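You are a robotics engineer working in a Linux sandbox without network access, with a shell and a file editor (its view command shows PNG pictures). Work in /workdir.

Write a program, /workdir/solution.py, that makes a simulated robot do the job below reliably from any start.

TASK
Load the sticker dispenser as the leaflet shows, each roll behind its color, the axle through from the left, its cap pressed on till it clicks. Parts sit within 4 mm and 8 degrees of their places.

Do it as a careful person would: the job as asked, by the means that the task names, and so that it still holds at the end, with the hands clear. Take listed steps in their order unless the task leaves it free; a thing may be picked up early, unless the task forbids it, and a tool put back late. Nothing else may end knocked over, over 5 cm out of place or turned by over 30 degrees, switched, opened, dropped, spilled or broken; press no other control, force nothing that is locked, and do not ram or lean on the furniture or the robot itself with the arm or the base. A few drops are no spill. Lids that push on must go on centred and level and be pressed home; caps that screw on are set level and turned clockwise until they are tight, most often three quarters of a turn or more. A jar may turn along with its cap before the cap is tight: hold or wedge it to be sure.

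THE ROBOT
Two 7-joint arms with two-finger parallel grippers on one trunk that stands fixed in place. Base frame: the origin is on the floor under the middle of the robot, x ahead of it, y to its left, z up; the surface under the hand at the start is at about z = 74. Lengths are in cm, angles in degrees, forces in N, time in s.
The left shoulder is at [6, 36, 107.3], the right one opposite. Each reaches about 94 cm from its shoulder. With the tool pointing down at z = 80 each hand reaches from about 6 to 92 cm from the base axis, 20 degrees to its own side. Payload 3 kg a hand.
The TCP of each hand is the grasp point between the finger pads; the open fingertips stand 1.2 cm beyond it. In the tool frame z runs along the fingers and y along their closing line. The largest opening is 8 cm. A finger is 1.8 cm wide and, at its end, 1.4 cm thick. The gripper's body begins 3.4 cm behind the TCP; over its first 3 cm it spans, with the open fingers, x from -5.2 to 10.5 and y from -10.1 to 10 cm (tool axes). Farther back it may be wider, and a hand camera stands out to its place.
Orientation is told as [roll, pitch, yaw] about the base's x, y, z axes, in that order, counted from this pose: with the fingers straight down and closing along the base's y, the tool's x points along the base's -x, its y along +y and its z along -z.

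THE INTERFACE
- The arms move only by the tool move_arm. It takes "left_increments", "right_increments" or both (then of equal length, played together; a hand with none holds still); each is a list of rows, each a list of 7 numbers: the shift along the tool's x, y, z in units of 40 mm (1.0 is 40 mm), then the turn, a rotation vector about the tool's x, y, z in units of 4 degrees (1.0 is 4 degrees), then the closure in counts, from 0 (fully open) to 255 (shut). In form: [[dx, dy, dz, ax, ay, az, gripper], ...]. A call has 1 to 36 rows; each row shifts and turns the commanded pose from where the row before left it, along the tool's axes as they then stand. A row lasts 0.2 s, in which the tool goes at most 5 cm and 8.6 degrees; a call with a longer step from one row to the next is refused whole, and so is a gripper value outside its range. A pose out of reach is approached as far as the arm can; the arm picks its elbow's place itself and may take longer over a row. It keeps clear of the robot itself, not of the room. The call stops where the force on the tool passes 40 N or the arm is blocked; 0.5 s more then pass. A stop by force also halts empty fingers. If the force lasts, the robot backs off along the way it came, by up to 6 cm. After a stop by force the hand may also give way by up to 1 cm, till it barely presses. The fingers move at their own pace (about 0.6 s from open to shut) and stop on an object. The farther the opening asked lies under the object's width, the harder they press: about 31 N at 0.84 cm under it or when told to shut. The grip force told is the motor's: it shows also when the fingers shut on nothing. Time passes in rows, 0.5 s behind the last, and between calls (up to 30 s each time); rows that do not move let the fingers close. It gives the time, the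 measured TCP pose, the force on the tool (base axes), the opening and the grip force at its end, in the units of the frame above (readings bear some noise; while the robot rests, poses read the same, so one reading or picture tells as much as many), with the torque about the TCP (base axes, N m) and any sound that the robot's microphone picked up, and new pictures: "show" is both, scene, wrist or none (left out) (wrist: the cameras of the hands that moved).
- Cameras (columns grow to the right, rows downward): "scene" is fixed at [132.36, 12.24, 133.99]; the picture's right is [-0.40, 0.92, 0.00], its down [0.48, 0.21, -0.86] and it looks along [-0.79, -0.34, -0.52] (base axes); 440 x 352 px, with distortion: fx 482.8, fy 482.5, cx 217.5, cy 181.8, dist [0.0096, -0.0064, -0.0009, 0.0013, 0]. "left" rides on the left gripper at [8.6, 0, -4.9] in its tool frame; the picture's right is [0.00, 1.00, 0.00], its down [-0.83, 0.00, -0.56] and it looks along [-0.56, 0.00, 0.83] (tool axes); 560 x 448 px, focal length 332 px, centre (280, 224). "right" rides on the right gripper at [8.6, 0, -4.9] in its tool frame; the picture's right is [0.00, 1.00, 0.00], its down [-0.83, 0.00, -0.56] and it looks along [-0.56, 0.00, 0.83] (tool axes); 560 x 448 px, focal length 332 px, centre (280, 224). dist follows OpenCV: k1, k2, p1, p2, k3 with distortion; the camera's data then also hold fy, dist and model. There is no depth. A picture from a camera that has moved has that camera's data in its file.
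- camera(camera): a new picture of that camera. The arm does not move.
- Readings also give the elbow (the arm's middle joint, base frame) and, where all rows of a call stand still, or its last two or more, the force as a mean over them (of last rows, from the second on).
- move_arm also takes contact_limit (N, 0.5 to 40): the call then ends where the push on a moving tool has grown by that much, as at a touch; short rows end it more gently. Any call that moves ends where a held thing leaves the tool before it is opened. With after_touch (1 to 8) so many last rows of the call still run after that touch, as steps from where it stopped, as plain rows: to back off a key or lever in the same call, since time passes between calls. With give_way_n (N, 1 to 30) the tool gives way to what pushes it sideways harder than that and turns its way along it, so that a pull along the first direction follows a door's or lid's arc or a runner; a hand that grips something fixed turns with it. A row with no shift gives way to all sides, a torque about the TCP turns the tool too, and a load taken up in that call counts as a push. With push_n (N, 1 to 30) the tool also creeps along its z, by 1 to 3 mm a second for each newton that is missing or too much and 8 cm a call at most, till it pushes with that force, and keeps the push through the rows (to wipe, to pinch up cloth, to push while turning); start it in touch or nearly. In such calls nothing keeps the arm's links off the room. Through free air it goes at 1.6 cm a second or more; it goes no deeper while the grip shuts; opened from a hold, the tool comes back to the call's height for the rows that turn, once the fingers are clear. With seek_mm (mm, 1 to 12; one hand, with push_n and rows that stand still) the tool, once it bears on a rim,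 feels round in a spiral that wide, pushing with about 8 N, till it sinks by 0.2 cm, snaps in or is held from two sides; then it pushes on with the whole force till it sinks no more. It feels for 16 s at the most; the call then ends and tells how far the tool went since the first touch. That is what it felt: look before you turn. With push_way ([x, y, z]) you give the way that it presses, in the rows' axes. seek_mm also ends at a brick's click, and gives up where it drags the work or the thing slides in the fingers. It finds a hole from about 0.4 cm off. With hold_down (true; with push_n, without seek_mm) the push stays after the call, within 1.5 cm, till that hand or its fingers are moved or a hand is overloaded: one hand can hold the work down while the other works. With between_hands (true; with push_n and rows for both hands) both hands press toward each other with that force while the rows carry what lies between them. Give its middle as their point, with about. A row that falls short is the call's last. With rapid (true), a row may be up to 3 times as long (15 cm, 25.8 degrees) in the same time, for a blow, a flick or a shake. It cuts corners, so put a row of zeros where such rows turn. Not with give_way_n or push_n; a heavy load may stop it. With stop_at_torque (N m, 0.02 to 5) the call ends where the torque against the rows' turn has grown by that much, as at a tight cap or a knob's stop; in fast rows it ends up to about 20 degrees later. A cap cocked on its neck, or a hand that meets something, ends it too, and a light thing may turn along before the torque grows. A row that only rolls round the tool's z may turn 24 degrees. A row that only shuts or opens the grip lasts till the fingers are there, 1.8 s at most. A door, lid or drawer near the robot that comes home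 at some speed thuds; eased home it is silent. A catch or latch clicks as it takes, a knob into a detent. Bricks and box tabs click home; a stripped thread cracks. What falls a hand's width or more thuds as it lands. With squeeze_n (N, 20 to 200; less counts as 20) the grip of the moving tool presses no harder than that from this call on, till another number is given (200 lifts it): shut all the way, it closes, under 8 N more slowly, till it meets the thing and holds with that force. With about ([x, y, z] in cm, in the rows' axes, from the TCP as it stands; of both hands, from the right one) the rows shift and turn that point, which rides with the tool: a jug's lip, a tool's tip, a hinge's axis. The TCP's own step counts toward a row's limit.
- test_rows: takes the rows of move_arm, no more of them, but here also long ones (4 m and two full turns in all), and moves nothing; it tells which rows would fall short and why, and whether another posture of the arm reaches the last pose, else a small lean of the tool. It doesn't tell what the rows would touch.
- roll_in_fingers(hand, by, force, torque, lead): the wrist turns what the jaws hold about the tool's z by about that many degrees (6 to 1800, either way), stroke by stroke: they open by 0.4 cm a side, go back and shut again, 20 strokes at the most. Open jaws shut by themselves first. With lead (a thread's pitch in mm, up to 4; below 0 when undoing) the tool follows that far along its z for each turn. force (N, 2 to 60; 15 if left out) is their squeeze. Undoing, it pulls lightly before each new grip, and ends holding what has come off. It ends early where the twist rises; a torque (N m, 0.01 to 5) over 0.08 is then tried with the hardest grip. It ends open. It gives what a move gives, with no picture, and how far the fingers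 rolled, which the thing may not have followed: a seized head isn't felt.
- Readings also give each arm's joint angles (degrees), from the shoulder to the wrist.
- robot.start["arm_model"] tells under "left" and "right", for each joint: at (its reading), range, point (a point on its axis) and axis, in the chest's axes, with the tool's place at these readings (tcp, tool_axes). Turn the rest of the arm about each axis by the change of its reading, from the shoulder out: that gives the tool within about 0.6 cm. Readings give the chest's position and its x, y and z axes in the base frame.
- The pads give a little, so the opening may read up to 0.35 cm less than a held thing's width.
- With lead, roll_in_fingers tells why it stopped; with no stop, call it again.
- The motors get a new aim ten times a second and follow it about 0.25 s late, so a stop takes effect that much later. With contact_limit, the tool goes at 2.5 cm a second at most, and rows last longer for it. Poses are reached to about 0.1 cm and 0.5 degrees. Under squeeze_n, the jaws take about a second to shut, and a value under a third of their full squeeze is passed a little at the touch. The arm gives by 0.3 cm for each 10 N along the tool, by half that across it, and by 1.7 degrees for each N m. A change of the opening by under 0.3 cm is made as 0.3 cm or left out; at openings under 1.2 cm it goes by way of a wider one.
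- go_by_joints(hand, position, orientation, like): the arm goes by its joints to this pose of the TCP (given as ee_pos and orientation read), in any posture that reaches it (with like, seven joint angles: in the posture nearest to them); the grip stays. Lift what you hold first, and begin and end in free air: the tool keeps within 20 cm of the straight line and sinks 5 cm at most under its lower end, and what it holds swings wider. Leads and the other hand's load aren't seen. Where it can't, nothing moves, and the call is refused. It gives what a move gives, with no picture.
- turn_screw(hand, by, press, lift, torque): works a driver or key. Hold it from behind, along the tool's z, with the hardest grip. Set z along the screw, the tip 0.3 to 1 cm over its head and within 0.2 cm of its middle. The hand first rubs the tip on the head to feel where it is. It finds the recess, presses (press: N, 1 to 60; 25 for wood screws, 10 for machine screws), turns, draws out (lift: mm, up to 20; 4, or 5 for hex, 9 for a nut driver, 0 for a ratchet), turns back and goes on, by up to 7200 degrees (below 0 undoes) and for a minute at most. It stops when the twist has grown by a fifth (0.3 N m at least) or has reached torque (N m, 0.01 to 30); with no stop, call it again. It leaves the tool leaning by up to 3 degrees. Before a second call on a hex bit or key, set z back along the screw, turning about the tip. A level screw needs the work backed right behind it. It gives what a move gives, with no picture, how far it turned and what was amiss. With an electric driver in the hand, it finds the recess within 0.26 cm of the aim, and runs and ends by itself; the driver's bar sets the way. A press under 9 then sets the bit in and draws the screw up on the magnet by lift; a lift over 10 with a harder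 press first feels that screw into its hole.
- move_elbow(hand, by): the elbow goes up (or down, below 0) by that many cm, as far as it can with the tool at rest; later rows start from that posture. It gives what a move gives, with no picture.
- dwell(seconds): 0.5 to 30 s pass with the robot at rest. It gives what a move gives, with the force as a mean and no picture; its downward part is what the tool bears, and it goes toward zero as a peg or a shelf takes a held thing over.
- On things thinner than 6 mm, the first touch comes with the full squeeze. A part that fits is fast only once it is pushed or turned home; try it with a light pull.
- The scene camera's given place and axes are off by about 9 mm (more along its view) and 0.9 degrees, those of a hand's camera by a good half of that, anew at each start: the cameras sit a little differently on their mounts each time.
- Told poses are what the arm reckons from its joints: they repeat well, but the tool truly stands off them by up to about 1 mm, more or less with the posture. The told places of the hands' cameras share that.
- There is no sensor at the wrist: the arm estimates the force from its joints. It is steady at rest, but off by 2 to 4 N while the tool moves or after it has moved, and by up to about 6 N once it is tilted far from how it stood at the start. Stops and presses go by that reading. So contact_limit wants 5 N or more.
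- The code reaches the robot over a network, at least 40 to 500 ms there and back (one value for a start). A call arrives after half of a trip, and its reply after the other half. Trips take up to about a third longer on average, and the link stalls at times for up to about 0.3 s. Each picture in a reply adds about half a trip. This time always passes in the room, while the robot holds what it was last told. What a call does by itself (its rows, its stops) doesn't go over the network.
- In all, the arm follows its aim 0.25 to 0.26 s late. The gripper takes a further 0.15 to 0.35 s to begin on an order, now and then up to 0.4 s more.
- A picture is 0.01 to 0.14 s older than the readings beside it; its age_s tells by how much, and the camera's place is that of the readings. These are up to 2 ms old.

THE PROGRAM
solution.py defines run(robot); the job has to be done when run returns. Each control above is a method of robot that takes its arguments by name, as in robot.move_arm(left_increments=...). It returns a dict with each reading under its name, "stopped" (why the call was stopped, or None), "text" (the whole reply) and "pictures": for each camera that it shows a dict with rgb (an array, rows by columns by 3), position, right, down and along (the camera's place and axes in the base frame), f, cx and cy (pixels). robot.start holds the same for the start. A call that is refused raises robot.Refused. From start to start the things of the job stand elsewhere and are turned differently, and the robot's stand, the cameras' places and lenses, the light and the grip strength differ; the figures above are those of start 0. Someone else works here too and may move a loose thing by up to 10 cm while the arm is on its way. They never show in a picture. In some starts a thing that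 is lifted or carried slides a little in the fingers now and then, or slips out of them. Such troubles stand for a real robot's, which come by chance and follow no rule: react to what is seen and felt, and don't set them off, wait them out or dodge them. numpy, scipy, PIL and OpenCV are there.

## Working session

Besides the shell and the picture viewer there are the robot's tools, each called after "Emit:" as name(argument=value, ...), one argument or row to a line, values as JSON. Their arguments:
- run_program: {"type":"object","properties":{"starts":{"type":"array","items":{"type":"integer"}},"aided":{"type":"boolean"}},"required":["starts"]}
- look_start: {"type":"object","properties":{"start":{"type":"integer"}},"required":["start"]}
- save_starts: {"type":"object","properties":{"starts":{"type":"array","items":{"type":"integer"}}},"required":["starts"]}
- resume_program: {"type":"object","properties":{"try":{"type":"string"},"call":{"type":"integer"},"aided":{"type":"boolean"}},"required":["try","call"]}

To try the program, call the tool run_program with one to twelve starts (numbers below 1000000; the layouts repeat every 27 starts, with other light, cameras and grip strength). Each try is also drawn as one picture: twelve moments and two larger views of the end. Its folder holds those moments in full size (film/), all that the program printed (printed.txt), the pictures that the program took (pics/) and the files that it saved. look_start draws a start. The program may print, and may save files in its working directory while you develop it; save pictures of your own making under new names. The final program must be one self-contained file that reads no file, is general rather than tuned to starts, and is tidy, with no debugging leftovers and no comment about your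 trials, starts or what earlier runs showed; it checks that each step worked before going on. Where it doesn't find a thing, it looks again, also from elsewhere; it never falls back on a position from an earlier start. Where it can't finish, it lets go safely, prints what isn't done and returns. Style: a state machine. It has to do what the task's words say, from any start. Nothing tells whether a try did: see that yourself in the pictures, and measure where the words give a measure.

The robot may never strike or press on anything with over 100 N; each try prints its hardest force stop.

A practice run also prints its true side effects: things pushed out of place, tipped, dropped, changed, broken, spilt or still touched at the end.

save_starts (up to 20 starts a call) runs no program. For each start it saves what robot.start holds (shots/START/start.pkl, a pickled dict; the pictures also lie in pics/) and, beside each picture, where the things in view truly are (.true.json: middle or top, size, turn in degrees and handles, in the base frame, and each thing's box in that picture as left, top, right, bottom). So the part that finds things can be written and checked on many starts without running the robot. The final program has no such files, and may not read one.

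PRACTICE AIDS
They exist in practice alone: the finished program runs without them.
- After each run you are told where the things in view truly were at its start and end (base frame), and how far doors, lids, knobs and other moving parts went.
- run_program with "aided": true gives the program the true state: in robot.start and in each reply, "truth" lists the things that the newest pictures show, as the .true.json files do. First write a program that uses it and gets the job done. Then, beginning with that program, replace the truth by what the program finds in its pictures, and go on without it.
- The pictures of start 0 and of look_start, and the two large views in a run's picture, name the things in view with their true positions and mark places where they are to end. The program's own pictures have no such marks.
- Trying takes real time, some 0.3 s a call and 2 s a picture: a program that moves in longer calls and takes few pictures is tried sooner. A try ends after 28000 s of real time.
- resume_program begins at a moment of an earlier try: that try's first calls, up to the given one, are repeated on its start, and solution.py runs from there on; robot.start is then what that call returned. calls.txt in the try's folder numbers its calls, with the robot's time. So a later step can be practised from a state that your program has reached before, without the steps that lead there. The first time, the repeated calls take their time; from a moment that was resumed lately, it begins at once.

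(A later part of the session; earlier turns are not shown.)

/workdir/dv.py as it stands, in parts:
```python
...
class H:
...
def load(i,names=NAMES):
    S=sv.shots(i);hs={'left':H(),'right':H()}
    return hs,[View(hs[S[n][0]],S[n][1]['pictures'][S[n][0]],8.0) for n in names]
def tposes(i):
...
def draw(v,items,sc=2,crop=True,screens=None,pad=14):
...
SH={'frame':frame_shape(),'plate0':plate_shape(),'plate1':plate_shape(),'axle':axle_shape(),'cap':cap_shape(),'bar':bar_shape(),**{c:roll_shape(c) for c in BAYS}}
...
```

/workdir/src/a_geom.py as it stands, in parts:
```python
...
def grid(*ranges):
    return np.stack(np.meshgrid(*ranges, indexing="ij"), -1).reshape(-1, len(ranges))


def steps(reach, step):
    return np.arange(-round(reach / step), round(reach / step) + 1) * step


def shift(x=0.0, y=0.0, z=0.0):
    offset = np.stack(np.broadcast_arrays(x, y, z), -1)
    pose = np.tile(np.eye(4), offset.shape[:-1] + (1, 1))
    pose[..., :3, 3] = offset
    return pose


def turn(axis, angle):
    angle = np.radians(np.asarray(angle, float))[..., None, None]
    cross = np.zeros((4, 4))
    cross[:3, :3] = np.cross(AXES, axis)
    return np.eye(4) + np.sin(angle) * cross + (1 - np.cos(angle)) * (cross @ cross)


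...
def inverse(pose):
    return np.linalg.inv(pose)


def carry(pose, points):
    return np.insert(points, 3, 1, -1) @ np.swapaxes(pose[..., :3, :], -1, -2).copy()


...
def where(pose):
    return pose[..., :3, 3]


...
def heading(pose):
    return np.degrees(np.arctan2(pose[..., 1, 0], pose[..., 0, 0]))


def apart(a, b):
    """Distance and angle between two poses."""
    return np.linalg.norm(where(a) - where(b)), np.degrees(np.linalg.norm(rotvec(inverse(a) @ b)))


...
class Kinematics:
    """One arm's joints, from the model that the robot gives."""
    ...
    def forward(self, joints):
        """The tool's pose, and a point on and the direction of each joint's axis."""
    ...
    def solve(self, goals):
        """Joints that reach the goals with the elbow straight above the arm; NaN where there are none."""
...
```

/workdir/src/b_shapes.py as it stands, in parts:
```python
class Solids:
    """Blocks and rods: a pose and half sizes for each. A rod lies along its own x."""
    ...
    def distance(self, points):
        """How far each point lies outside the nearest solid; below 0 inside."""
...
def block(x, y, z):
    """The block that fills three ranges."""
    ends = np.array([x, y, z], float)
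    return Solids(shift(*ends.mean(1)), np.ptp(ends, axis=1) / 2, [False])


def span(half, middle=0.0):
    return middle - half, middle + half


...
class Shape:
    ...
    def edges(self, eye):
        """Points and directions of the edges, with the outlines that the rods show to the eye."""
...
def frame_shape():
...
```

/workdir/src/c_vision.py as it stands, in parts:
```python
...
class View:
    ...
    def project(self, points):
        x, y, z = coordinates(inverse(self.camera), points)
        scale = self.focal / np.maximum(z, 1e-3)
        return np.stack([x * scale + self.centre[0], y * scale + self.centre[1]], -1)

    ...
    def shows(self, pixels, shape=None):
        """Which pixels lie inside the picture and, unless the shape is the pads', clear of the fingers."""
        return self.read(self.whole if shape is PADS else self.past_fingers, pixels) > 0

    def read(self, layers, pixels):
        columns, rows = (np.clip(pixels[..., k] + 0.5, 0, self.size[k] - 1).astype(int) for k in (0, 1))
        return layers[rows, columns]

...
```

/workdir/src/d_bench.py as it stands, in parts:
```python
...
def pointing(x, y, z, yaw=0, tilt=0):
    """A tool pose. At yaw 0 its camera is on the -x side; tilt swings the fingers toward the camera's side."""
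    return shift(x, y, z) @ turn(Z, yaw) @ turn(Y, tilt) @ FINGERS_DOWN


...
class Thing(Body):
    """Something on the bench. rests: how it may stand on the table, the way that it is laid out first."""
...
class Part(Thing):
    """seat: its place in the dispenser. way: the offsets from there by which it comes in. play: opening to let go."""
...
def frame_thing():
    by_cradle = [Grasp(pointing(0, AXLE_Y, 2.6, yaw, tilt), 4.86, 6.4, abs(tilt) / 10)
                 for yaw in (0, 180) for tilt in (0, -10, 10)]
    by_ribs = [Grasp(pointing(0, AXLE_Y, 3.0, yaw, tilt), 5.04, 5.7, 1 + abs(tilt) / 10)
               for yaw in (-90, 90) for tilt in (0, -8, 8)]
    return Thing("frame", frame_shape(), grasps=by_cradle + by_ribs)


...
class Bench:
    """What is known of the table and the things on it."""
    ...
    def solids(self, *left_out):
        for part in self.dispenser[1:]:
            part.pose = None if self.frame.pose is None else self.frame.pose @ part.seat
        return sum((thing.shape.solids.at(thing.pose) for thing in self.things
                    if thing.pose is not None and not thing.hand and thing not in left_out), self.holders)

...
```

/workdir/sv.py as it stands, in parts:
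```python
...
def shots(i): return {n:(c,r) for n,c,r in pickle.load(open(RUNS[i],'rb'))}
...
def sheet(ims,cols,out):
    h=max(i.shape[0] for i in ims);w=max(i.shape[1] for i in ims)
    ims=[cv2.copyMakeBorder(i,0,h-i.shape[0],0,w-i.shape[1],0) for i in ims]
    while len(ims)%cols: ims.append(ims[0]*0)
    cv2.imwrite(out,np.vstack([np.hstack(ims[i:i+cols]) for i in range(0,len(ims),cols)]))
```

```bash
cd /workdir; cat src/d_bench.py; cat t8.py; cat sv.py; cat dv.py
```

```text
ON_TABLE = (1.0, 1.0, 0.08, 0.15, 0.15, 10)
IN_FINGERS = (0.5, 0.04, 0.5, 0.4, 8, 0.4)
FOUND = 0.3

Grasp = collections.namedtuple("Grasp", "pose width opening cost")


def pointing(x, y, z, yaw=0, tilt=0):
    """A tool pose. At yaw 0 its camera is on the -x side; tilt swings the fingers toward the camera's side."""
    return shift(x, y, z) @ turn(Z, yaw) @ turn(Y, tilt) @ FINGERS_DOWN


HALF_TURN = turn(Z, [0, 180])
SPINS = turn(X, np.arange(0, 360, 15))


class Thing(Body):
    """Something on the bench. rests: how it may stand on the table, the way that it is laid out first."""

    def __init__(self, name, shape, rests=(shift(),), likeness=shift()[None], grasps=()):
        super().__init__(shape, None, ON_TABLE)
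        self.name, self.rests, self.likeness, self.grasps = name, rests, likeness.reshape(-1, 4, 4), grasps


class Part(Thing):
    """seat: its place in the dispenser. way: the offsets from there by which it comes in. play: opening to let go."""

    def __init__(self, name, shape, rests, likeness, grasps, seat, way, play):
        super().__init__(name, shape, rests, likeness, grasps)
        self.seat, self.way, self.play, self.seated = shift(*seat), shift(*np.transpose(way)), play, False


def frame_thing():
    by_cradle = [Grasp(pointing(0, AXLE_Y, 2.6, yaw, tilt), 4.86, 6.4, abs(tilt) / 10)
                 for yaw in (0, 180) for tilt in (0, -10, 10)]
    by_ribs = [Grasp(pointing(0, AXLE_Y, 3.0, yaw, tilt), 5.04, 5.7, 1 + abs(tilt) / 10)
               for yaw in (-90, 90) for tilt in (0, -8, 8)]
    return Thing("frame", frame_shape(), grasps=by_cradle + by_ribs)


def plate_part(name, x):
    grasps = [Grasp(pointing(0, 0, 2.5, yaw, tilt), 7.0, 8, abs(tilt - 5) / 20)
              for yaw in (0, 180) for tilt in (5, -10, 20)]
    return Part(name, plate_shape(), [shift(0, 0, 4.3)], HALF_TURN, grasps,
                (x, AXLE_Y, 4.9), [(0, 0, 9), (0, 0, 2.3), (0, 0, 0)], 7.9)


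def roll_part(tint):
    grasps = [Grasp(pointing(0, 0, 0.65, yaw), 5.55, 7.2, 0) for yaw in (0, 180)]
    return Part(tint + " roll", roll_shape(tint), [shift(0, 0, 3.7), shift(0, 0, 2.8), shift(0, 0, 1.25) @ ALONG_Z],
                HALF_TURN[:, None] @ SPINS, grasps, (BAYS[tint], AXLE_Y, 4.35), [(0, 0, 8), (0, 0, 0.42)], 6.6)


def axle_part():
    grasps = [Grasp(pointing(-7.05, 0, 0, 180, tilt), 2.15, 4, cost) for tilt, cost in ((9, 0), (16, 0.3))]
    return Part("axle", axle_shape(), [shift(0, 0, 2.28), shift(0, 0, 0.8) @ turn(Y, 2.7)], SPINS, grasps,
                (-0.22, AXLE_Y, AXLE_Z), [(0, 0, 10), (-15.5, 0, 7), (-15.5, 0, 0), (0, 0, 0)], 3.4)


def cap_part():
    grasps = [Grasp(pointing(0.7, 0, 0, 0, 65), 2.15, 4, 0)]
    return Part("cap", cap_shape(), [shift(0, 0, 1) @ ALONG_Z, shift(0, 0, 1.1)], SPINS, grasps,
                (WALL_X + 1, AXLE_Y, AXLE_Z), [(2.5, 0, 7), (2.5, 0, 0), (0, 0, 0)], 3.4)


def bar_part():
    grasps = [Grasp(turn(Z, yaw) @ pointing(x, 0, 1.25, 0, tilt), 1.35, 3.4, cost)
              for yaw in (0, 180) for x, tilt, cost in ((0, 0, 0), (4, 10, 1), (4, 22, 1.2))]
    return Part("guide bar", bar_shape(), [shift(0, 0, 0.7)], HALF_TURN[:, None] @ turn(X, [0, 180]), grasps,
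                (0, PIN_Y, 3.3), [(0, 0, 8), (0, 0, 2.1), (0, 0, 0.5)], 1.75)


class Bench:
    """What is known of the table and the things on it."""

    def __init__(self):
        self.level = 74.0
        self.frame, self.leaflet = frame_thing(), Thing("leaflet", leaflet_shape())
        self.plates = [plate_part("left plate", -SLOT_X), plate_part("right plate", SLOT_X)]
        self.rolls = [roll_part(tint) for tint in BAYS]
        self.axle, self.cap, self.bar = axle_part(), cap_part(), bar_part()
        self.parts = [*self.plates, *self.rolls, self.axle, self.cap, self.bar]
        self.things = [self.frame, self.leaflet, *self.rolls, *self.plates, self.axle, self.cap, self.bar]
        self.holders = self.bounds = self.drops = Solids()

    @property
    def dispenser(self):
        return [self.frame] + [part for part in self.parts if part.seated]

    def solids(self, *left_out):
        for part in self.dispenser[1:]:
            part.pose = None if self.frame.pose is None else self.frame.pose @ part.seat
        return sum((thing.shape.solids.at(thing.pose) for thing in self.things
                    if thing.pose is not None and not thing.hand and thing not in left_out), self.holders)

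    def obstacles(self, *left_out):
        return self.solids(*left_out) + self.bounds + block(span(200), span(200), (0, self.level))

    def on_table(self, middle, yaw):
        return shift(middle[0], middle[1], self.level) @ turn(Z, yaw)

    def search(self, thing, views, rests, middle=(65, -5), reach=50):
        """Looks for a thing in the pictures, within reach of a point of the table."""
        step = 1.0 if thing is self.leaflet else 0.6
        spots = grid(steps(reach, step), steps(reach, step), [0]) + [middle[0], middle[1], self.level]
        spots = spots[(self.bounds + self.drops).distance(spots) > 0]
        screens, results = self.solids(thing), []
        for rest in rests:
            poses = resting_poses(thing.shape, rest, spots, views, screens, step)
            results.append((best_of(thing, poses, views, screens, tries=4), thing.pose, thing.home))
        mark, pose, thing.home = max(results, key=lambda result: result[0])
        thing.pose = pose if mark > FOUND else None
        return mark

    def track(self, thing, view):
        """Finds a thing anew near where it was. Tells whether it is there."""
        if thing.hand:
            tries = grid(steps(1.2, 0.15), steps(1.2, 0.15), steps(18, 3))
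            poses = shift(tries[:, 0], 0, tries[:, 1]) @ turn(Y, tries[:, 2]) @ thing.pose
        else:
            tries = grid(steps(0.75, 0.25), steps(0.75, 0.25), steps(6, 2))
            poses = shift(*(where(thing.pose) + tries * [1, 1, 0]).T) @ turn(Z, tries[:, 2])
            poses = poses @ shift(*-where(thing.pose)) @ thing.pose
        held = view.hand.load
        screens = self.solids(thing)
        if held not in (None, thing):
            screens += held.shape.solids.at(held.placed(view))
        before = thing.pose, thing.home
        mark = best_of(thing, poses, [view], screens, tries=2, reaches=(7, 5, 3, 2, 2, 1.5))
        if mark < FOUND:
            thing.pose, thing.home = before
        return mark

    def lay_out(self, views):
        """Works out the stand and the tray from the parts in them, and how far the job's share of the bench goes."""
        stand, tray = (np.mean([where(part.pose) for part in parts], 0) for parts in (self.plates, self.rolls))
        yaw = heading(self.plates[0].pose)
        self.row = self.on_table(stand, yaw + 180 * round((heading(self.leaflet.pose) - yaw) / 180))
        self.holders = (block(span(3.5), span(3.5), (0, 0.5)) + block(span(3), span(2.7), (0, 1.9))).at(self.row)
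        self.holders += block(span(9), span(3), (0, 1.96)).at(self.on_table(tray, yaw))
        (tray_x, _, _), (_, back, _) = carry(inverse(self.row), np.array([tray, where(self.leaflet.pose)]))
        onward = -np.sign(tray_x)
        wall = block(span(150), (back + 20, back + 60), (-80, 150))
        self.bounds = (wall + block((21 * onward, 90 * onward), span(60), (-1, 30))).at(self.row)
        edge = Thing("table edge", table_edge_shape())
        best_of(edge, self.row @ shift(tray_x / 2, np.arange(-45, -6, 0.2)), views, self.solids())
        front = where(inverse(self.row) @ edge.pose)[1]
        self.drops = (block(span(150), (front - 90, front), span(30))
                      + block((tray_x - 11 * onward, tray_x - 90 * onward), span(90), span(30))).at(self.row)

    def add_cradle(self):
        cradle = block(span(5.5), span(1.5), (0, 0.5)) + block(span(4.5), span(1.0), (0, 1.7))
        self.holders += cradle.at(self.on_table(where(self.axle.pose), heading(self.axle.pose)))


def calibrate_on_fingers(hand, views):
    """Finds how a hand's camera really sits from where it sees the open fingers."""
    hand.table_colour = np.median([view.colours[::4, ::4] for view in views], axis=(0, 1, 2))
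    pads = Body(PADS, shift(), (0.5, 0.5, 0.5, 0.01, 0.01, 0.01), hand)
    offsets = grid(steps(1.5, 0.08), steps(1.5, 0.08), steps(2.7, 0.15)) @ MOUNT[:3, :3].T
    mark = best_of(pads, shift(*offsets.T), views, Solids(), tries=1)
    hand.mount.pose = inverse(pads.pose) @ MOUNT
    return mark


def calibrate(bench, views, reaches):
    """Fits the cameras' mounts and the things found so far to all the pictures at once."""
    hands = {view.hand: Body(PADS, shift(), ON_TABLE, view.hand) for view in views}
    things = [thing for thing in bench.things if thing.pose is not None and thing is not bench.leaflet]
    sightings = [(view, hands[view.hand], Solids()) for view in views if view.gap > 7.9]
    sightings += [(view, thing, bench.solids(thing)) for view in views for thing in things]
    for thing in things:
        thing.slack[2] = 0.5
    fit(sightings, [hand.mount for hand in hands] + things, reaches)
    for thing in things:
        thing.slack[2] = ON_TABLE[2]
    bench.level = np.median([where(thing.pose)[2] - where(thing.rests[0])[2] for thing in things])
    around = carry(bench.frame.pose, grid(steps(14, 1), steps(12, 1), [0]))
    for hand in hands:
        colours = []
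        for view in views:
            pixels = view.project(around)
            bare = view.shows(pixels) & ~bench.solids().hide(around, where(view.camera)) & (view.hand is hand)
            colours.append(view.read(view.colours, pixels[bare]))
        hand.table_colour = np.median(np.concatenate(colours), 0)
from dv import *
import sys
KEY=['frame','leaflet','green','yellow','red','plate0','plate1','axle','cap','bar']
for i in map(int,sys.argv[1:]):
    t0=time.time();hs,V=load(i);T=tposes(i);B=Bench()
    mk=[calibrate_on_fingers(h,[v for v in V if v.hand is h]) for h in hs.values()]
    for t in B.things:
        if t is B.frame: t.slack[2]=.5
        if t is B.axle: B.lay_out(V)
        if t is B.cap: B.add_cradle()
        mk.append(B.search(t,V,t.rests[:1]))
        if t is B.frame: calibrate(B,V,(10,8,6,4,3,2,2))
    calibrate(B,V,(3,2,2,1.5))
    P={k:t.pose if t.pose is not None else shift() for k,t in zip(KEY,B.things)}
    if np.linalg.norm(where(P['plate0'])-where(T['plate0']))>3: T['plate0'],T['plate1']=T['plate1'],T['plate0']
    err=[np.linalg.norm((where(P[n])-where(T[n]))[:2]) for n in P]
    fk=[]
    if len(sys.argv)>5:
      for t in B.things[:1]+B.things[2:6]+B.things[7:]:
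        keep=t.pose,B.holders;B.holders=B.holders+t.shape.solids.at(t.pose);fk.append(B.search(t,V,t.rests[:1]));t.pose,B.holders=keep
    print(i,'fk',(100*np.array(fk)).astype(int),'mk',(100*np.array(mk)).astype(int),'err',(10*np.array(err)).round().astype(int),'lvl %.2f'%(B.level-T['frame'][2,3]),'edge %.1f'%(where(inverse(B.row)@B.drops.poses[0])[1]+45),'%.0f'%(time.time()-t0),flush=True)
    pickle.dump(({h:hs[h].mount.pose for h in hs},P,{h:hs[h].table_colour for h in hs},(B.level,B.holders,B.bounds,B.drops,B.row) if 0 else (B.level,*[vars(s) for s in (B.holders,B.bounds,B.drops)],B.row)),open(f'v/cal_{i}.pkl','wb'))
import glob,pickle,cv2,numpy as np
RUNS={int(p.split('start')[1].split('/')[0]):p for p in glob.glob('runs/01[345]_start*/shots.pkl')}
def shots(i): return {n:(c,r) for n,c,r in pickle.load(open(RUNS[i],'rb'))}
def truth(i):
    import tr
    T={(t['name'],tuple(t['centre'])):t for t in tr.truth(i%27) if 'leaflet' in t['name']} if i==107 else {}
    for n,(c,r) in shots(i).items():
        for t in r['truth']: T[(t['name'],tuple(t['centre']))]=t
    return list(T.values())
def sheet(ims,cols,out):
    h=max(i.shape[0] for i in ims);w=max(i.shape[1] for i in ims)
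    ims=[cv2.copyMakeBorder(i,0,h-i.shape[0],0,w-i.shape[1],0) for i in ims]
    while len(ims)%cols: ims.append(ims[0]*0)
    cv2.imwrite(out,np.vstack([np.hstack(ims[i:i+cols]) for i in range(0,len(ims),cols)]))
import sv,pickle,cv2,time
from sv import sheet
for f in ('a_geom','b_shapes','c_vision','d_bench'): exec(open(f'src/{f}.py').read())
np.set_printoptions(suppress=True,precision=2,linewidth=200)
class H:
    def __init__(s): s.mount=Body(None,MOUNT,[.5]*3+[.5]*3,s); s.table_colour=None;s.load=None
NAMES=['right0','right1','right2','left0','left1','left2']
def load(i,names=NAMES):
    S=sv.shots(i);hs={'left':H(),'right':H()}
    return hs,[View(hs[S[n][0]],S[n][1]['pictures'][S[n][0]],8.0) for n in names]
def tposes(i):
    T=sv.truth(i);g=lambda w:[t for t in T if w in t['name']];o={}
    P=lambda t,yaw:shift(*t['centre'])@turn(Z,yaw)
    t=g('frame')[0];o['frame']=shift(0,0,-3)@P(t,t['yaw'])
    for k,t in enumerate(sorted(g('plate'),key=lambda t:t['centre'][0]+t['centre'][1])): o[f'plate{k}']=P(t,t['yaw'])
    u=g('plate')[0]['yaw']
    for c in ('green','yellow','red'): o[c]=P(g(c)[0],u)
    o['axle']=P(g('dispenser axle')[0],u)
    o['cap']=P(g('cap')[0],0)@ALONG_Z
    t=g('bar')[0];o['bar']=P(t,t['yaw'])
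    t=(g('leaflet')+[dict(centre=[104.,3.,0],yaw=-92,foot_top_z=[74.])])[0];o['leaflet']=shift(*t['centre'][:2],t['foot_top_z'][0])@turn(Z,t['yaw'])@shift(0,-9.65,0)
    return o
def draw(v,items,sc=2,crop=True,screens=None,pad=14):
    im=(255*v.rgb[...,::-1]**.7).astype(np.uint8);pts=[]
    for shape,pose,scr in items:
        _,px,nr,seen=v.edges(shape,pose,scr)
        if seen.sum()<1: continue
        off,w=v.nearest_edges(px[seen],nr[seen],2);pts+=list(zip(px[seen],off,w))
    if not pts: return np.zeros((10,10,3),np.uint8)
    a=np.array([p[0] for p in pts]);lo=np.maximum(a.min(0)-pad,0).astype(int) if crop else np.zeros(2,int);hi=(a.max(0)+pad).astype(int) if crop else v.size
    im=cv2.resize(im[lo[1]:hi[1],lo[0]:hi[0]],None,fx=sc,fy=sc,interpolation=cv2.INTER_CUBIC)
    for q,of,w in pts: cv2.circle(im,tuple(np.round(((q-lo+.5)*sc-.5)*16).astype(int).tolist()),18,(0,255,0) if w>0 and abs(of)<.7 else (0,0,255),-1,cv2.LINE_AA,4)
    return im[::-1,::-1].copy()
def dims(build,p0,obs,reaches,fixed=(),sig=.05):
    """obs: (view,pose,screens)"""
    p=dict(p0);keys=[k for k in p if k not in fixed]
    for reach in reaches:
        sh=build(p);ds=[build({**p,k:p[k]+1e-5}) for k in keys];J=[];R=[];W=[]
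        for v,pose,scr in obs:
            pts,px,nr,seen=v.edges(sh,pose,scr)
            if seen.sum()<4: continue
            off,w=v.nearest_edges(px[seen],nr[seen],reach);eye=where(inverse(pose)@v.camera)
            J.append(np.stack([((v.project(carry(pose,d.edges(eye)[0]))[0]-px)*nr).sum(1)[seen]/1e-5 if len(d.edges(eye)[0])==len(px) else 0*off for d in ds],1));R.append(off);W.append(w)
        J,R,W=map(np.concatenate,(J,R,W));e=R
        for _ in range(5):
            w=W/(1+(e/(.3*reach))**2);x=np.linalg.solve(J.T*w@J+np.eye(len(keys))/sig**2,J.T@(w*R));e=R-J@x
        for k,d in zip(keys,x): p[k]+=d
    print('res %.2f'%np.median(abs(e[W>0])),{k:round(float(v),3) for k,v in p.items()})
    return p
SH={'frame':frame_shape(),'plate0':plate_shape(),'plate1':plate_shape(),'axle':axle_shape(),'cap':cap_shape(),'bar':bar_shape(),**{c:roll_shape(c) for c in BAYS}}
def everything(name='cal1.pkl'):
    cal=pickle.load(open(name,'rb'));D={}
    for i in cal:
        hs,V=load(i)
        for h in hs: hs[h].mount.pose=cal[i][0][h]
        D[i]=(hs,V,cal[i][1])
    return D
def others(P,n,v): return sum((SH[m].solids.at(P[m]) for m in SH if m!=n),v.fingers)
```

```bash
cd /workdir; cat > t10.py <<'E'
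from dv import *
import sys
ims=[]
for i in (113,118,119):
    hs,V=load(i);T=tposes(i)
    m,P,tc,(lvl,*s,row)=pickle.load(open(f'v/cal_{i}.pkl','rb'))
    for h in hs: hs[h].mount.pose=m[h]
    print(i,where(inverse(row)@P['axle']),heading(inverse(row)@P['axle']),where(inverse(row)@T['axle']))
    for v in V:
        px=v.project(where(P['axle'])[None])
        if v.shows(px)[0]: ims.append(draw(v,[(SH['axle'],P['axle'],Solids())],sc=2,pad=40))
sheet(ims,4,'v/a.png')
for i in range(100,127):
    T=tposes(i);m,P,tc,(lvl,*s,row)=pickle.load(open(f'v/cal_{i}.pkl','rb'))
    print(i,*[where(inverse(row)@T[k])[:2].round().astype(int) for k in T])
E
OMP_NUM_THREADS=1 python t10.py; cat src/xl2.py src/e11.py
```

```text
113 [-16.23  37.83   2.27] 126.39630296719425 [15.16 -0.8   2.51]
118 [-13.88  40.34   2.25] -60.398813591607464 [15.18 -0.6   2.53]
119 [-4.95 33.    2.26] -56.45537986936377 [15.21 -0.79  2.61]
100 [ 4 11] [2 0] [-2  0] [43  8] [31  8] [37  8] [15 -1] [20 13] [ 14 -14] [ 9 20]
101 [17 12] [2 0] [-2  0] [43  8] [31  8] [37  8] [15 -1] [19 -7] [ 10 -12] [15 24]
102 [17 13] [2 0] [-2  0] [43  8] [31  8] [37  8] [15 -1] [28 -6] [35 -9] [13 24]
103 [18 12] [2 0] [-2  0] [43  8] [31  8] [37  8] [15 -1] [30 -8] [ 14 -10] [22 23]
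104 [14 13] [2 0] [-2  0] [43  8] [31  8] [37  8] [15 -1] [30 -2] [19 -9] [13 23]
105 [14 13] [2 0] [-2  0] [43  8] [31  8] [37  8] [15 -1] [34 -3] [17 -8] [22 25]
106 [16 12] [2 0] [-2  0] [43  8] [31  8] [37  8] [15 -1] [22 -7] [  8 -13] [26 23]
107 [15 11] [2 0] [-2  0] [43  8] [31  8] [37  8] [15 -1] [35 -1] [35 -9] [17 24]
108 [18 12] [2 0] [-2  0] [43  8] [31  8] [37  8] [15 -1] [ 21 -11] [-14  13] [26 22]
109 [18 12] [2 0] [-2  0] [43  8] [31  8] [37  8] [15 -1] [27 -2] [ -4 -10] [11 25]
110 [11 12] [2 0] [-2  0] [43  8] [31  8] [37  8] [15 -1] [25 -9] [ 10 -10] [14 21]
111 [10 13] [2 0] [-2  0] [43  8] [31  8] [37  8] [15 -1] [35  1] [ 10 -13] [17 24]
112 [19 15] [2 0] [-2  0] [43  8] [31  8] [37  8] [15 -1] [ 22 -10] [-2 17] [21 24]
113 [20 12] [2 0] [-2  0] [43  8] [31  8] [37  8] [15 -1] [29 -1] [ 23 -10] [12 26]
114 [13 13] [2 0] [-2  0] [43  8] [31  8] [37  8] [15 -1] [ 21 -12] [  7 -13] [15 24]
115 [17 12] [2 0] [-2  0] [43  8] [31  8] [37  8] [15 -1] [27 -2] [25 -9] [23 22]
116 [19 11] [2 0] [-2  0] [43  8] [31  8] [37  8] [15 -1] [38 -5] [ 25 -10] [15 24]
117 [ 1 13] [2 0] [-2  0] [43  8] [31  8] [37  8] [15 -1] [30 -1] [-11  -4] [12 24]
118 [12 11] [2 0] [-2  0] [43  8] [31  8] [37  8] [15 -1] [37 -4] [ 29 -12] [16 23]
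119 [14 14] [2 0] [-2  0] [43  8] [31  8] [37  8] [15 -1] [ 20 -10] [41 -4] [20 24]
120 [ 2 14] [2 0] [-2  0] [43  8] [31  8] [37  8] [15 -1] [22 10] [ 23 -11] [17 24]
121 [13 11] [2 0] [-2  0] [43  8] [31  8] [37  8] [15 -1] [ 22 -11] [  2 -10] [11 25]
122 [13 14] [2 0] [-2  0] [43  8] [31  8] [37  8] [15 -1] [30 -6] [39 -2] [18 24]
123 [13 13] [2 0] [-2  0] [43  8] [31  8] [37  8] [15 -1] [20 -7] [26 -4] [18 25]
124 [12 12] [2 0] [-2  0] [43  8] [31  8] [37  8] [15 -1] [ 23 -10] [ 13 -11] [16 25]
125 [13 12] [2 0] [-2  0] [43  8] [31  8] [37  8] [15 -1] [30 -5] [ 25 -12] [20 22]
126 [15 12] [2 0] [-2  0] [43  8] [31  8] [37  8] [15 -1] [32 -4] [ 14 -12] [18 24]
import pickle
np.set_printoptions(suppress=True,precision=2,linewidth=220)
def D(p,yaw,tilt=0,roll=0): return shift(*p)@turn(Z,yaw)@turn(X,roll)@turn(Y,tilt)@FINGERS_DOWN
class Rig:
    def __init__(s,robot,model):
        s.r=robot;s.last=robot.dwell(seconds=.5);s.K={h:Kinematics(model,h) for h in ('left','right')};s.shots=[]
        s.g={h:255 if s.last[h+'_grip_force']>10 else int(round(255*(1-min(8,s.last[h+'_finger_gap'])/8))) for h in s.K};s.cmd={h:s.pose(h) for h in s.K}
    def pose(s,h):
        T=shift(*s.last[h+'_ee_pos']);T[:3,:3]=Rotation.from_euler('xyz',s.last[h+'_orientation'],degrees=True).as_matrix()@FINGERS_DOWN[:3,:3];return T
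    def say(s,tag,h,T):
        l=s.last;P=s.pose(h)
        print(tag,h[0],l['time_s'],where(P),'e',where(P)-where(T),'%.1f'%apart(P,T)[1],'F',l[h+'_wrist_force'],'M',l[h+'_moment'],'gap',l[h+'_finger_gap'],l[h+'_grip_force'],'J',[round(v) for v in l[h+'_joint angles']],(l['stopped'] or '')[:90],{k:v for k,v in l.items() if 'sound' in k or 'hear' in k})
    def jump(s,h,T):
        q=s.K[h].solve(T)
        s.last=s.r.go_by_joints(hand=h,position=where(T).tolist(),orientation=Rotation.from_matrix((T@FINGERS_DOWN)[:3,:3]).as_euler('xyz',degrees=True).tolist(),like=q.tolist())
        s.cmd[h]=T;s.say('jump',h,T)
    def rows(s,h,T,step):
        d,a=apart(s.cmd[h],T);n=max(1,int(np.ceil(max(d/step,a/7))));P=[s.cmd[h],*between(s.cmd[h],T,n)]
        return [[*(where(inverse(a)@b)/4).tolist(),*(np.degrees(rotvec(inverse(a)@b))/4).tolist(),s.g[h]] for a,b in zip(P,P[1:])]
    def go(s,h,T,step=2,**k):
        s.last=s.r.move_arm(**{h+'_increments':s.rows(h,T,step)},**k)
        s.cmd[h]=s.pose(h) if s.last['stopped'] else T;s.say('go',h,T)
    def grip(s,h,gap,**k):
        s.g[h]=int(round(255*(1-gap/8)));s.last=s.r.move_arm(**{h+'_increments':[[0,0,0,0,0,0,s.g[h]]]},**k);s.say('grip',h,s.cmd[h])
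    def snap(s,c,name,what=None):
        r=s.r.camera(camera=c);s.shots.append((name,c,{**s.last,**r}));pickle.dump(s.shots,open('shots.pkl','wb'))
        if what is not None: print('   ',[(t['name'][:14],t['centre'],t['yaw'],t['tilt']) for t in r['truth'] if what in t['name']])
        return r
def up(z): return shift(0,0,z)
CAM=shift(8.6,0,-4.9)@turn(Y,-34.26)
def look(eye,target,yaw):
    d=np.r_[target,74]-np.array(eye,float);d=turn(Z,-yaw)[:3,:3]@d
    T=shift(*eye)@turn(Z,yaw)@turn(X,np.degrees(np.arctan2(d[1],-d[2])))@turn(Y,-np.degrees(np.arctan2(d[0],np.hypot(d[1],d[2]))))@FINGERS_DOWN
    return T@inverse(CAM)
VIEWS={'right':[((44,-20,117),(47,-19),0),((60,-17,116),(76,-17),0),((58,-22,114),(60,2),80)],
       'left':[((44,6,117),(48,2),-10),((58,12,116),(75,6),-20),((52,4,115),(58,-26),-75)]}
def run(robot):
    Rig.say=lambda *a:None
    x=Rig(robot,robot.start)
    for c in ('left','right','scene'): x.shots.append(('s'+c,c,robot.start))
    park=lambda h:x.jump(h,D((42,30 if h=='left' else -28,130),0))
    for h in ('left','right'): x.go(h,up(max(1,108-x.pose(h)[2,3]))@x.pose(h))
    park('left')
    for h in ('right','left'):
        for i,v in enumerate(VIEWS[h]):
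            x.jump(h,look(*v));x.snap(h,f'{h}{i}')
        park(h)
    x.snap('scene','scene')
```

View /workdir/v/a.png

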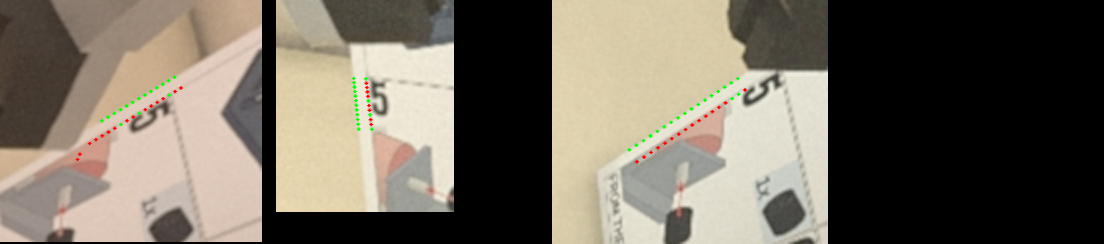

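```bash
cd /workdir; ls -la runs/012_start0 runs/015_start126; head -c 600 runs/012_start0/calls.txt; cat src/e10.py; cat src/e9.py | head -60; cat tr.py
```

```text
runs/012_start0:
total 4376
drwxr-xr-x  4 agent agent    4096 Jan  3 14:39 .
drwxr-xr-x 39 agent agent    4096 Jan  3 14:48 ..
-rw-r--r--  1 agent agent    4455 Jan  1  1970 calls.txt
drwxr-xr-x  2 agent agent    4096 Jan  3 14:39 film
-rw-r--r--  1 agent agent  950267 Jan  1  1970 film.png
drwxr-xr-x  2 agent agent    4096 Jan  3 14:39 pics
-rw-r--r--  1 agent agent    1106 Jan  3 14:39 printed.txt
-rw-r--r--  1 agent agent 3489129 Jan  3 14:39 shots.pkl
-rw-r--r--  1 agent agent    9430 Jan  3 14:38 solution.py

runs/015_start126:
total 7944
drwxr-xr-x  4 agent agent    4096 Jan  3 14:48 .
drwxr-xr-x 39 agent agent    4096 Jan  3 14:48 ..
-rw-r--r--  1 agent agent     363 Jan  1  1970 calls.txt
drwxr-xr-x  2 agent agent    4096 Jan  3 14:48 film
-rw-r--r--  1 agent agent 1119712 Jan  1  1970 film.png
drwxr-xr-x  2 agent agent    4096 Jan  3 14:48 pics
-rw-r--r--  1 agent agent       0 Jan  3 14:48 printed.txt
-rw-r--r--  1 agent agent 6976190 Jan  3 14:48 shots.pkl
-rw-r--r--  1 agent agent    8422 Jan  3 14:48 solution.py
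1 3.6 s move_arm
2 6.9 s move_arm
3 7.0 s camera
4 8.2 s move_arm
5 8.3 s camera
6 9.4 s move_arm
7 12.6 s move_arm
8 12.8 s camera
9 14.0 s move_arm
10 14.2 s camera
11 17.5 s move_arm
12 17.7 s camera
13 19.0 s move_arm
14 19.1 s camera
15 20.4 s move_arm
16 23.7 s move_arm
17 27.3 s move_arm
18 30.6 s move_arm
19 31.8 s move_arm
20 33.7 s move_arm
21 35.6 s move_arm
22 35.8 s camera
23 37.5 s dwell
24 39.3 s move_arm
25 39.4 s camera
26 39.6 s camera
27 41.4 s dwell
28 42.6 s move_arm
29 45.9 s move_arm
30 49.2 s move_arm
31 49.4 s camera
32 49.6 s camera
33 51.3 s dwell
34 52.7 s move_arm
def run(robot):
    x=Rig(robot,M0);h='right'
    F=shift(41.45,-6.13,74)@turn(Z,-90.2)
    H=D((4,0,1.95),0,20)
    P=lambda z:F@shift(0,-3.42,z)@H
    x.go(h,P(7));x.go(h,P(4.7));
    for z in (4.1,3.8):
        x.go(h,P(z),.3);x.snap(h,f'b{z}','bar')
    x.grip(h,1.75);x.snap(h,'open','bar');x.go(h,P(12));x.snap(h,'end','bar');x.snap('scene','s')
def run(robot):
    x=Rig(robot,M0);h='right'
    F=shift(41.45,-6.3,74)@turn(Z,-90.2)
    a=shift(0,.15,0)@x.cmd['left'];b=shift(0,-.15,0)@x.cmd['right']
    x.last=robot.move_arm(left_increments=[[*(where(inverse(x.cmd['left'])@shift(0,1.2,0)@x.cmd['left'])/4),0,0,0,255]],right_increments=[[*(where(inverse(x.cmd[h])@shift(0,-.8,0)@x.cmd[h])/4),0,0,0,255]])
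    x.say('both','left',a);x.say('both','right',b);x.cmd={k:x.pose(k) for k in x.cmd}
    x.grip(h,3.4);x.go(h,up(12)@x.cmd[h]);x.go('left',shift(0,2,1)@x.cmd['left']);x.go('left',up(12)@x.cmd['left']);x.jump('left',D((42,30,105),90,20))
    x.jump(h,D((55,-15,100),149,20))
    B=shift(88,-30.3,74)@turn(Z,149.2)
    H=D((4,0,1.95),0,20);G=B@H
    x.jump(h,up(10)@G);x.snap(h,'bpre','bar');x.go(h,up(3)@G);x.go(h,G,1,contact_limit=8);x.grip(h,0);x.snap(h,'bgrip','bar')
    x.go(h,up(14)@G);x.snap(h,'bup','bar')
    P=lambda z:F@shift(0,-3.42,z)@H
    x.jump(h,P(13));x.go(h,P(5.2));x.snap(h,'b5','bar')
    for z in (4.4,4.1,3.8,3.5):
        x.go(h,P(z),.3);x.snap(h,f'b{z}','')
    x.grip(h,1.75);x.snap(h,'open','');x.go(h,P(12));x.snap(h,'end','');x.snap('scene','s')
import json,pickle
def truth(i):
    T={}
    for c in ['scene','right','left']:
        for t in json.load(open(f'shots/{i}/pics/000_{c}.true.json'))['things']:
            k=(t['name'],tuple(t['centre']))
            T[k]=t
    return list(T.values())
if __name__=='__main__':
  for i in range(30):
    d=pickle.load(open(f'shots/{i}/start.pkl','rb'))
    T=sorted(truth(i),key=lambda t:t['name'])
    print(i,' '.join(f"{t['name'].replace('dispenser ','').replace(' sticker roll','').replace('spacer ','').replace('axle cap','cap').replace('guide ','')[:5]}({t['centre'][0]:.0f},{t['centre'][1]:.0f}|{t['yaw']:.0f})" for t in T if 'yellow' not in t['name'] and 'green' not in t['name']), 'z',T[0]['foot_top_z'][0], 'L',[round(v) for v in d['left_ee_pos']],'R',[round(v) for v in d['right_ee_pos']])
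```

```bash
cd /workdir; python - <<'E'
s=open('src/d_bench.py').read()
s=s.replace("""        self.drops = (block(span(150), (front - 90, front), span(30))
""","""        self.drops = (block(span(150), (front - 90, front), span(30)) + block(span(150), (back + 4, back + 90), span(30))
""")
s=s.replace("[(0, 0, 8), (0, 0, 2.1), (0, 0, 0.5)], 1.75","[(0, 0, 8), (0, 0, 2.1), (0, 0, 1.2)], 1.75")
s=s.replace("""    return Thing("frame", frame_shape(), grasps=by_cradle + by_ribs)""","""    return Part("frame", frame_shape(), [shift()], shift(), by_cradle + by_ribs, (0, 0, 0), [(0, 0, 11), (0, 0, 0)], 5.9)""")
s=s.replace("def frame_thing","def frame_part").replace("frame_thing()","frame_part()")
open('src/d_bench.py','w').write(s)
E
cat > src/e_plan.py <<'E'


HOVER, LIFT = 9, 12
EASY = np.array([(-140, -75, -140, 48, -140, 18, -185), (140, 75, 140, 155, 140, 150, 95)])
# The shut fingers' edge against the axle's head, in the dispenser's axes, and the offsets by which they come there.
BACKINGS = pointing(-7.8, AXLE_Y, AXLE_Z, 180, np.array([30, 20, 45])) @ shift(-0.9, 0, -1.15)
BACKING_WAY = shift([-1.5, -1.5, 0], 0, [9, 0, 0])

Choice = collections.namedtuple("Choice", "hand grasp pick backing")


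def gripper_balls(opening):
    """Balls (x, y, z, radius) in the tool's axes that enclose the gripper with some room to spare."""
    def across(*offsets):
        return np.outer((-1, 1), opening / 2 + np.array(offsets)).ravel()
    return np.vstack([grid(span(0.85), across(0.05, 1.32), [1.1], [0.15]), grid([0], across(0.7), [0.2], [0.9]),
                      grid([0], across(1.5), [-2.3], [1.3]), grid(span(1.4), steps(9.6, 2.4), [-3.9], [1.1]),
                      grid([0], steps(8, 4), [-8.5], [3.2]), grid([0], [0], (-14, -19, -24), [5.6]),
                      [(-3.6, 0, -6.3, 2.9), (5, 0, -7, 2.8), (9.2, 0, -6.6, 3.4)]])


def arm_balls(hand, joints, opening):
    """The middles and radii of balls that enclose a gripper, its load and its forearm."""
    tool, points, axes = hand.kinematics.forward(joints)
    balls = gripper_balls(opening)
    if hand.load:
        balls = np.r_[balls, np.insert(carry(hand.load.pose, hand.load.shape.edges(X + Y)[0][::6]), 3, 0.8, 1)]
    forearm = np.linspace(points[..., 3, :], points[..., 5, :], 6, axis=-2)
    housing = points[..., 5:6, :] + 6.5 * axes[..., 5:6, :]
    return np.concatenate([carry(tool, balls[:, :3]), forearm, housing], -2), np.r_[balls[:, 3], [9] * 7]


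def clearance(obstacles, middles, radii):
    return (obstacles.distance(middles) - radii).min(-1)


def tightness(room):
    """The cost of having so little room."""
    return np.where(room > 0, np.maximum(0, 1 - room / 1.5) ** 2, np.inf)


def strain(hand, joints):
    """The cost of a posture: it grows toward the joints' limits."""
    cost = ((np.maximum(0, np.maximum(EASY[0] - joints, joints - EASY[1])) / 10) ** 2).sum(-1)
    within = ((joints > hand.kinematics.low + 4) & (joints < hand.kinematics.high - 4)).all(-1)
    return np.where(within, cost, np.inf)


def raised(pose, height):
    return shift(0, 0, height) @ pose


class Planner:
    """Chooses where the dispenser stands, which hand takes a part and how, and the ways through the air."""

    def __init__(self, bench, hands):
        self.bench, self.hands = bench, hands

    def other(self, hand):
        return self.hands[hand is self.hands[0]]

    def parked(self, hand):
        return block(span(12), span(11), (-4, 50)).at(shift(*where(hand.park)))

    def rate(self, hand, poses, opening, obstacles):
        """The cost of a hand's passing through rows of poses (the last but two axes), and its balls there."""
        joints = hand.kinematics.solve(poses)
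        costs = strain(hand, joints).max(-1)
        middles, radii = arm_balls(hand, np.nan_to_num(joints), opening)
        able = np.isfinite(costs)
        costs[able] += tightness(clearance(obstacles, middles[able], radii).min(-1))
        return costs, middles, radii

    def backings(self, hand, sites, obstacles, middles, radii):
        """The cost and the number of the best pose that backs the axle, at each site, beside the hand that presses."""
        poses = sites[:, None, None] @ BACKING_WAY @ BACKINGS[:, None]
        costs, own, own_radii = self.rate(hand, poses, 0, obstacles)
        room = np.linalg.norm(own[:, :, -1, -13:, None] - middles[:, None, None, -13:], axis=-1)
        costs += tightness((room - own_radii[-13:, None] - radii[-13:]).min((-1, -2))) + 0.1 * np.arange(len(BACKINGS))
        return costs.min(1), costs.argmin(1)

    def choices(self, part, sites):
        """Yields each way to take a part with its costs for the dispenser at each of the sites."""
        bench = self.bench
        built = bench.in_order[:bench.in_order.index(part)]
        dispenser = sum((other.shape.solids.at(other.seat) for other in built), Solids())
        for hand in self.hands:
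            helper = self.other(hand)
            obstacles = bench.obstacles(part, *built)
            for grasp in part.grasps:
                picks = part.pose @ part.likeness @ grasp.pose
                picks = picks[(picks[:, 2, 2] < -0.3) & (abs(picks[:, 2, 1]) < 0.3)]
                costs, middles, radii = self.rate(hand, shift(0, 0, [0, LIFT]) @ picks[:, None], grasp.opening,
                                                  obstacles + self.parked(helper))
                costs += grasp.cost + 10 * abs(picks[:, 2, 1])
                if not np.isfinite(costs).any():
                    continue
                seating, balls, sizes = self.rate(hand, sites[:, None] @ part.seat @ part.way @ grasp.pose, part.play,
                                                  obstacles + self.parked(helper))
                backing = np.zeros(len(sites), int)
                if part is bench.cap:
                    able = np.isfinite(seating)
                    extra, backing[able] = self.backings(helper, sites[able], obstacles, balls[able, -1], sizes)
                    seating[able] += extra
                able = np.isfinite(seating)
                for k in np.flatnonzero(np.isfinite(costs)):
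                    total = seating + costs[k]
                    total[able] += tightness(clearance(dispenser, carry(inverse(sites[able]), middles[k, 0]), radii))
                    yield total, Choice(hand, grasp, picks[k], backing)

    def choose(self, part, site):
        """The best way to take a part to the dispenser at a site, or None."""
        def effort(rated):
            (cost,), choice = rated
            return cost + np.sum(np.divide(apart(choice.hand.pose, choice.pick), (100, 300)))
        costs, choice = min(self.choices(part, site[None]), key=effort, default=([np.inf], None))
        return choice if np.isfinite(costs[0]) else None

    def site(self):
        """The place for the dispenser where all parts are easiest to put in."""
        bench, frame = self.bench, self.bench.frame
        spots = grid(np.arange(42, 90, 3), steps(30, 3), np.arange(0, 360, 15))
        sites = shift(spots[:, 0], spots[:, 1], bench.level) @ turn(Z, spots[:, 2])
        ground = grid(steps(7.5, 2.5), steps(5.5, 2.75), [0.5])
        room = (bench.solids(frame) + bench.bounds + bench.drops).distance(carry(sites, ground)).min(-1)
        sites, room = sites[room > 1.5], room[room > 1.5]
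        sites, costs = np.r_[[frame.pose], sites], np.r_[-3, tightness((room - 1.5) / 2)]
        for part, kept in ((bench.cap, 300), (bench.axle, 150), (frame, 100), *((part, 40) for part in bench.parts[:5]),
                           (bench.bar, 1)):
            more = np.min([np.full(len(sites), np.inf)] + [total for total, _ in self.choices(part, sites)], 0)
            if part is frame:
                more[np.all(sites == frame.pose, (1, 2))] = 0
            best = np.argsort(costs + more)[:kept]
            sites, costs = sites[best], (costs + more)[best]
        self.cost = costs[0]
        return sites[0] if np.isfinite(costs[0]) else None

    def routes(self, hand, goal):
        """Yields lists of (pose, joints) by which a hand can swing to the goal through free air, the shortest first."""
        obstacles = self.bench.obstacles()
        ends = (where(hand.pose) + where(goal)) / 2
        halfway = hand.kinematics.forward((hand.joints + np.nan_to_num(hand.kinematics.solve(goal))) / 2)[0]
        halfway = shift(*ends - where(halfway)) @ halfway
        lists = [[*first, *middle, *last, goal] for first in ([], [raised(hand.pose, 10)])
                 for middle in ([], [raised(halfway, 5)], [raised(halfway, 18)], [hand.park])
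                 for last in ([], [raised(goal, 10)])]
        for poses in sorted(lists, key=len):
            stops = hand.kinematics.solve(np.array(poses))
            if not np.isfinite(strain(hand, stops)).all():
                continue
            path = np.linspace(np.r_[[hand.joints], stops[:-1]], stops, 24)
            tips = where(hand.kinematics.forward(path)[0])
            astray = np.linalg.norm(tips - np.linspace(tips[0], tips[-1], 24), axis=-1).max()
            sunk = (np.minimum(tips[0, :, 2], tips[-1, :, 2]) - tips[..., 2]).max()
            room = clearance(obstacles, *arm_balls(hand, path, hand.gap))
            if astray < 18 and sunk < 4 and room.min() > min(1.5, room[0, 0] - 0.2, room[-1, -1] - 0.2):
                yield list(zip(poses, stops))
E
python - <<'E'
s=open('/workdir/src/d_bench.py').read()
s=s.replace("""        self.things = [self.frame, self.leaflet""","""        self.in_order = [self.frame, *self.parts]
        self.things = [self.frame, self.leaflet""")
open('/workdir/src/d_bench.py','w').write(s)
E
sed -i "s/('a_geom','b_shapes','c_vision','d_bench')/('a_geom','b_shapes','c_vision','d_bench','e_plan')/" dv.py
(OMP_NUM_THREADS=1 python t8.py 113 118 &  OMP_NUM_THREADS=1 python t8.py 119 107; wait)
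cat > t11.py <<'E'
from dv import *
import sys
KEY=['frame','leaflet','green','yellow','red','plate0','plate1','axle','cap','bar']
def setup(i):
    m,P,tc,(lvl,ho,bo,dr,row)=pickle.load(open(f'v/cal_{i}.pkl','rb'));B=Bench();B.level=lvl;B.row=row
    B.holders,B.bounds,B.drops=(Solids(**d) for d in (ho,bo,dr))
    for k,t in zip(KEY,B.things): t.pose=P[k]
    st=sv.shots(i)['sleft'][1];hs=[]
    for side,y in (('left',30),('right',-28)):
        h=H();h.side=side;h.kinematics=Kinematics(st,side);h.park=h.pose=pointing(42,y,130);h.joints=h.kinematics.solve(h.pose);h.gap=8;hs.append(h)
    return B,Planner(B,hs)
if __name__=='__main__':
  for i in map(int,sys.argv[1:]):
    B,PL=setup(i);t0=time.time();s=PL.site();t1=time.time()-t0
    if s is None: print(i,'none');continue
    out=[]
    for p in B.in_order:
        if p is B.frame and (s==p.pose).all(): out.append('stay');continue
        c=PL.choose(p,s);cost=min(t[0] for t,_ in PL.choices(p,s[None]))
        out.append('%s%d:%.1f'%(c.hand.side[0],[g is c.grasp for g in p.grasps].index(True),cost))
    print(i,'%.1fs'%t1,'%.1f'%PL.cost,where(B.frame.pose)[:2].round(),round(heading(B.frame.pose)),'->',where(s)[:2].round(),round(heading(s)),*out,flush=True)
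E
(OMP_NUM_THREADS=1 python t11.py $(seq 100 113) >v/o1 2>&1 &  OMP_NUM_THREADS=1 python t11.py $(seq 114 126) >v/o2 2>&1; wait); cat v/o1 v/o2
```

```text
113 fk [] mk [52 46 37 61 44 51 47 57 62 48 51 62] err [0 2 1 1 1 1 1 2 1 0] lvl -0.11 edge -19.1 12
119 fk [] mk [42 47 37 46 43 44 40 54 62 43 46 59] err [0 5 1 1 1 2 2 2 1 0] lvl -0.13 edge -19.2 13
107 fk [] mk [49 51 35 43 43 52 47 56 60 57 54 60] err [1 3 2 0 1 1 1 0 1 1] lvl -0.15 edge -19.0 12
118 fk [] mk [52 55 34 44 47 48 46 58 56 49 51 62] err [0 5 1 0 0 1 1 1 1 0] lvl -0.11 edge -18.9 14
100 2.7s 4.4 [ 67. -20.] -7 -> [42.  0.] 75 r9:2.0 r0:0.0 r0:0.0 l1:0.0 l1:0.3 l1:0.0 l0:0.1 l0:1.1 l3:0.3
101 3.6s 1.9 [ 56. -28.] 31 -> [42. -6.] 180 r0:0.3 r3:0.0 r3:0.0 l0:0.0 l0:0.0 l1:0.0 r0:0.2 l0:0.8 r0:0.2
102 3.5s 5.3 [ 58. -20.] 75 -> [ 57. -21.] 180 r0:0.1 r0:0.0 r3:0.0 l0:2.2 l0:0.0 l1:0.0 r0:0.2 l0:1.6 r0:0.3
103 none
104 none
105 none
106 3.2s 1.6 [ 63. -21.] -162 -> [45.  0.] -15 r3:0.1 r0:0.0 r0:0.0 l0:0.0 r0:0.0 l0:0.0 r0:0.1 r0:1.1 l0:0.4
107 2.2s 3.1 [82.  6.] -16 -> [60.  3.] 90 l5:1.1 l3:0.0 l3:0.0 r0:0.0 r0:0.0 r0:0.0 l0:0.2 l0:0.9 r0:0.2
108 3.0s 3.4 [ 57. -27.] 179 -> [42. -3.] 180 r3:0.4 r3:0.0 r3:0.0 l1:0.0 l1:0.0 l0:0.0 r0:0.3 l0:0.9 r4:1.6
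109 3.9s 2.6 [ 61. -15.] -8 -> [42.  3.] -150 r0:0.0 r0:0.0 r3:0.1 l0:0.0 r1:0.0 l0:0.1 r0:0.2 l0:1.2 l3:0.3
110 none
111 3.4s 5.9 [ 64. -26.] -168 -> [48. -3.] -165 r3:0.1 r0:0.0 r3:0.0 l0:0.0 l0:0.0 l1:0.0 r0:0.3 l0:4.8 r0:0.3
112 2.6s 3.4 [ 56. -35.] -20 -> [42. -9.] 180 r0:0.5 r3:0.0 r3:0.0 l0:0.0 l0:0.0 l1:0.0 r0:0.1 l0:0.8 r4:1.6
113 3.1s 3.8 [ 62. -21.] -113 -> [45.  3.] 180 r3:0.1 r0:0.0 r1:0.8 l0:0.0 r0:0.0 l0:0.0 r0:0.2 r0:0.9 l0:1.0
114 3.7s 2.6 [ 63. -25.] 26 -> [42. -3.] 180 r0:0.1 r3:0.0 r3:0.0 l0:0.0 l0:0.0 l1:0.0 r0:0.2 r0:1.0 l0:0.3
115 4.2s 8.3 [ 55. -23.] 175 -> [ 63. -24.] 150 r3:0.1 r0:0.0 r0:0.0 r0:4.2 r0:0.7 l1:0.0 r0:0.7 l0:2.0 r0:0.3
116 none
117 2.8s 3.2 [ 75. -26.] -92 -> [45. -3.] 180 r3:0.1 r0:0.0 r3:0.0 l0:0.0 l1:0.0 l0:0.0 r0:0.2 r0:0.9 r5:1.8
118 none
119 none
120 2.9s 4.5 [ 79. -20.] -13 -> [45.  0.] 105 r9:1.0 r1:0.8 r0:0.0 l1:0.0 r0:0.0 l1:0.3 r0:0.3 l0:1.0 r0:0.5
121 4.1s 1.2 [ 59. -15.] -2 -> [ 57. -18.] 180 r0:0.0 r0:0.0 r3:0.0 l1:0.0 l1:0.0 l0:0.0 r0:0.1 l0:0.7 l0:0.3
122 4.0s 3.6 [ 61. -22.] 15 -> [ 57. -21.] 180 r0:0.1 r0:0.0 r3:0.0 l0:2.0 l0:0.0 l0:0.0 r0:0.3 l0:0.8 l0:0.3
123 3.8s 2.6 [ 59. -23.] -110 -> [ 54. -21.] 180 r3:0.1 r3:0.0 r3:0.0 l0:0.0 l1:0.0 l0:0.0 r0:0.1 l0:1.6 r0:0.3
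124 4.1s 2.9 [ 64. -18.] -65 -> [42.  0.] 105 r0:0.1 r0:0.0 r0:0.0 l1:0.0 l1:0.7 l1:0.2 l0:0.2 l0:1.1 l3:0.4
125 none
126 none
```

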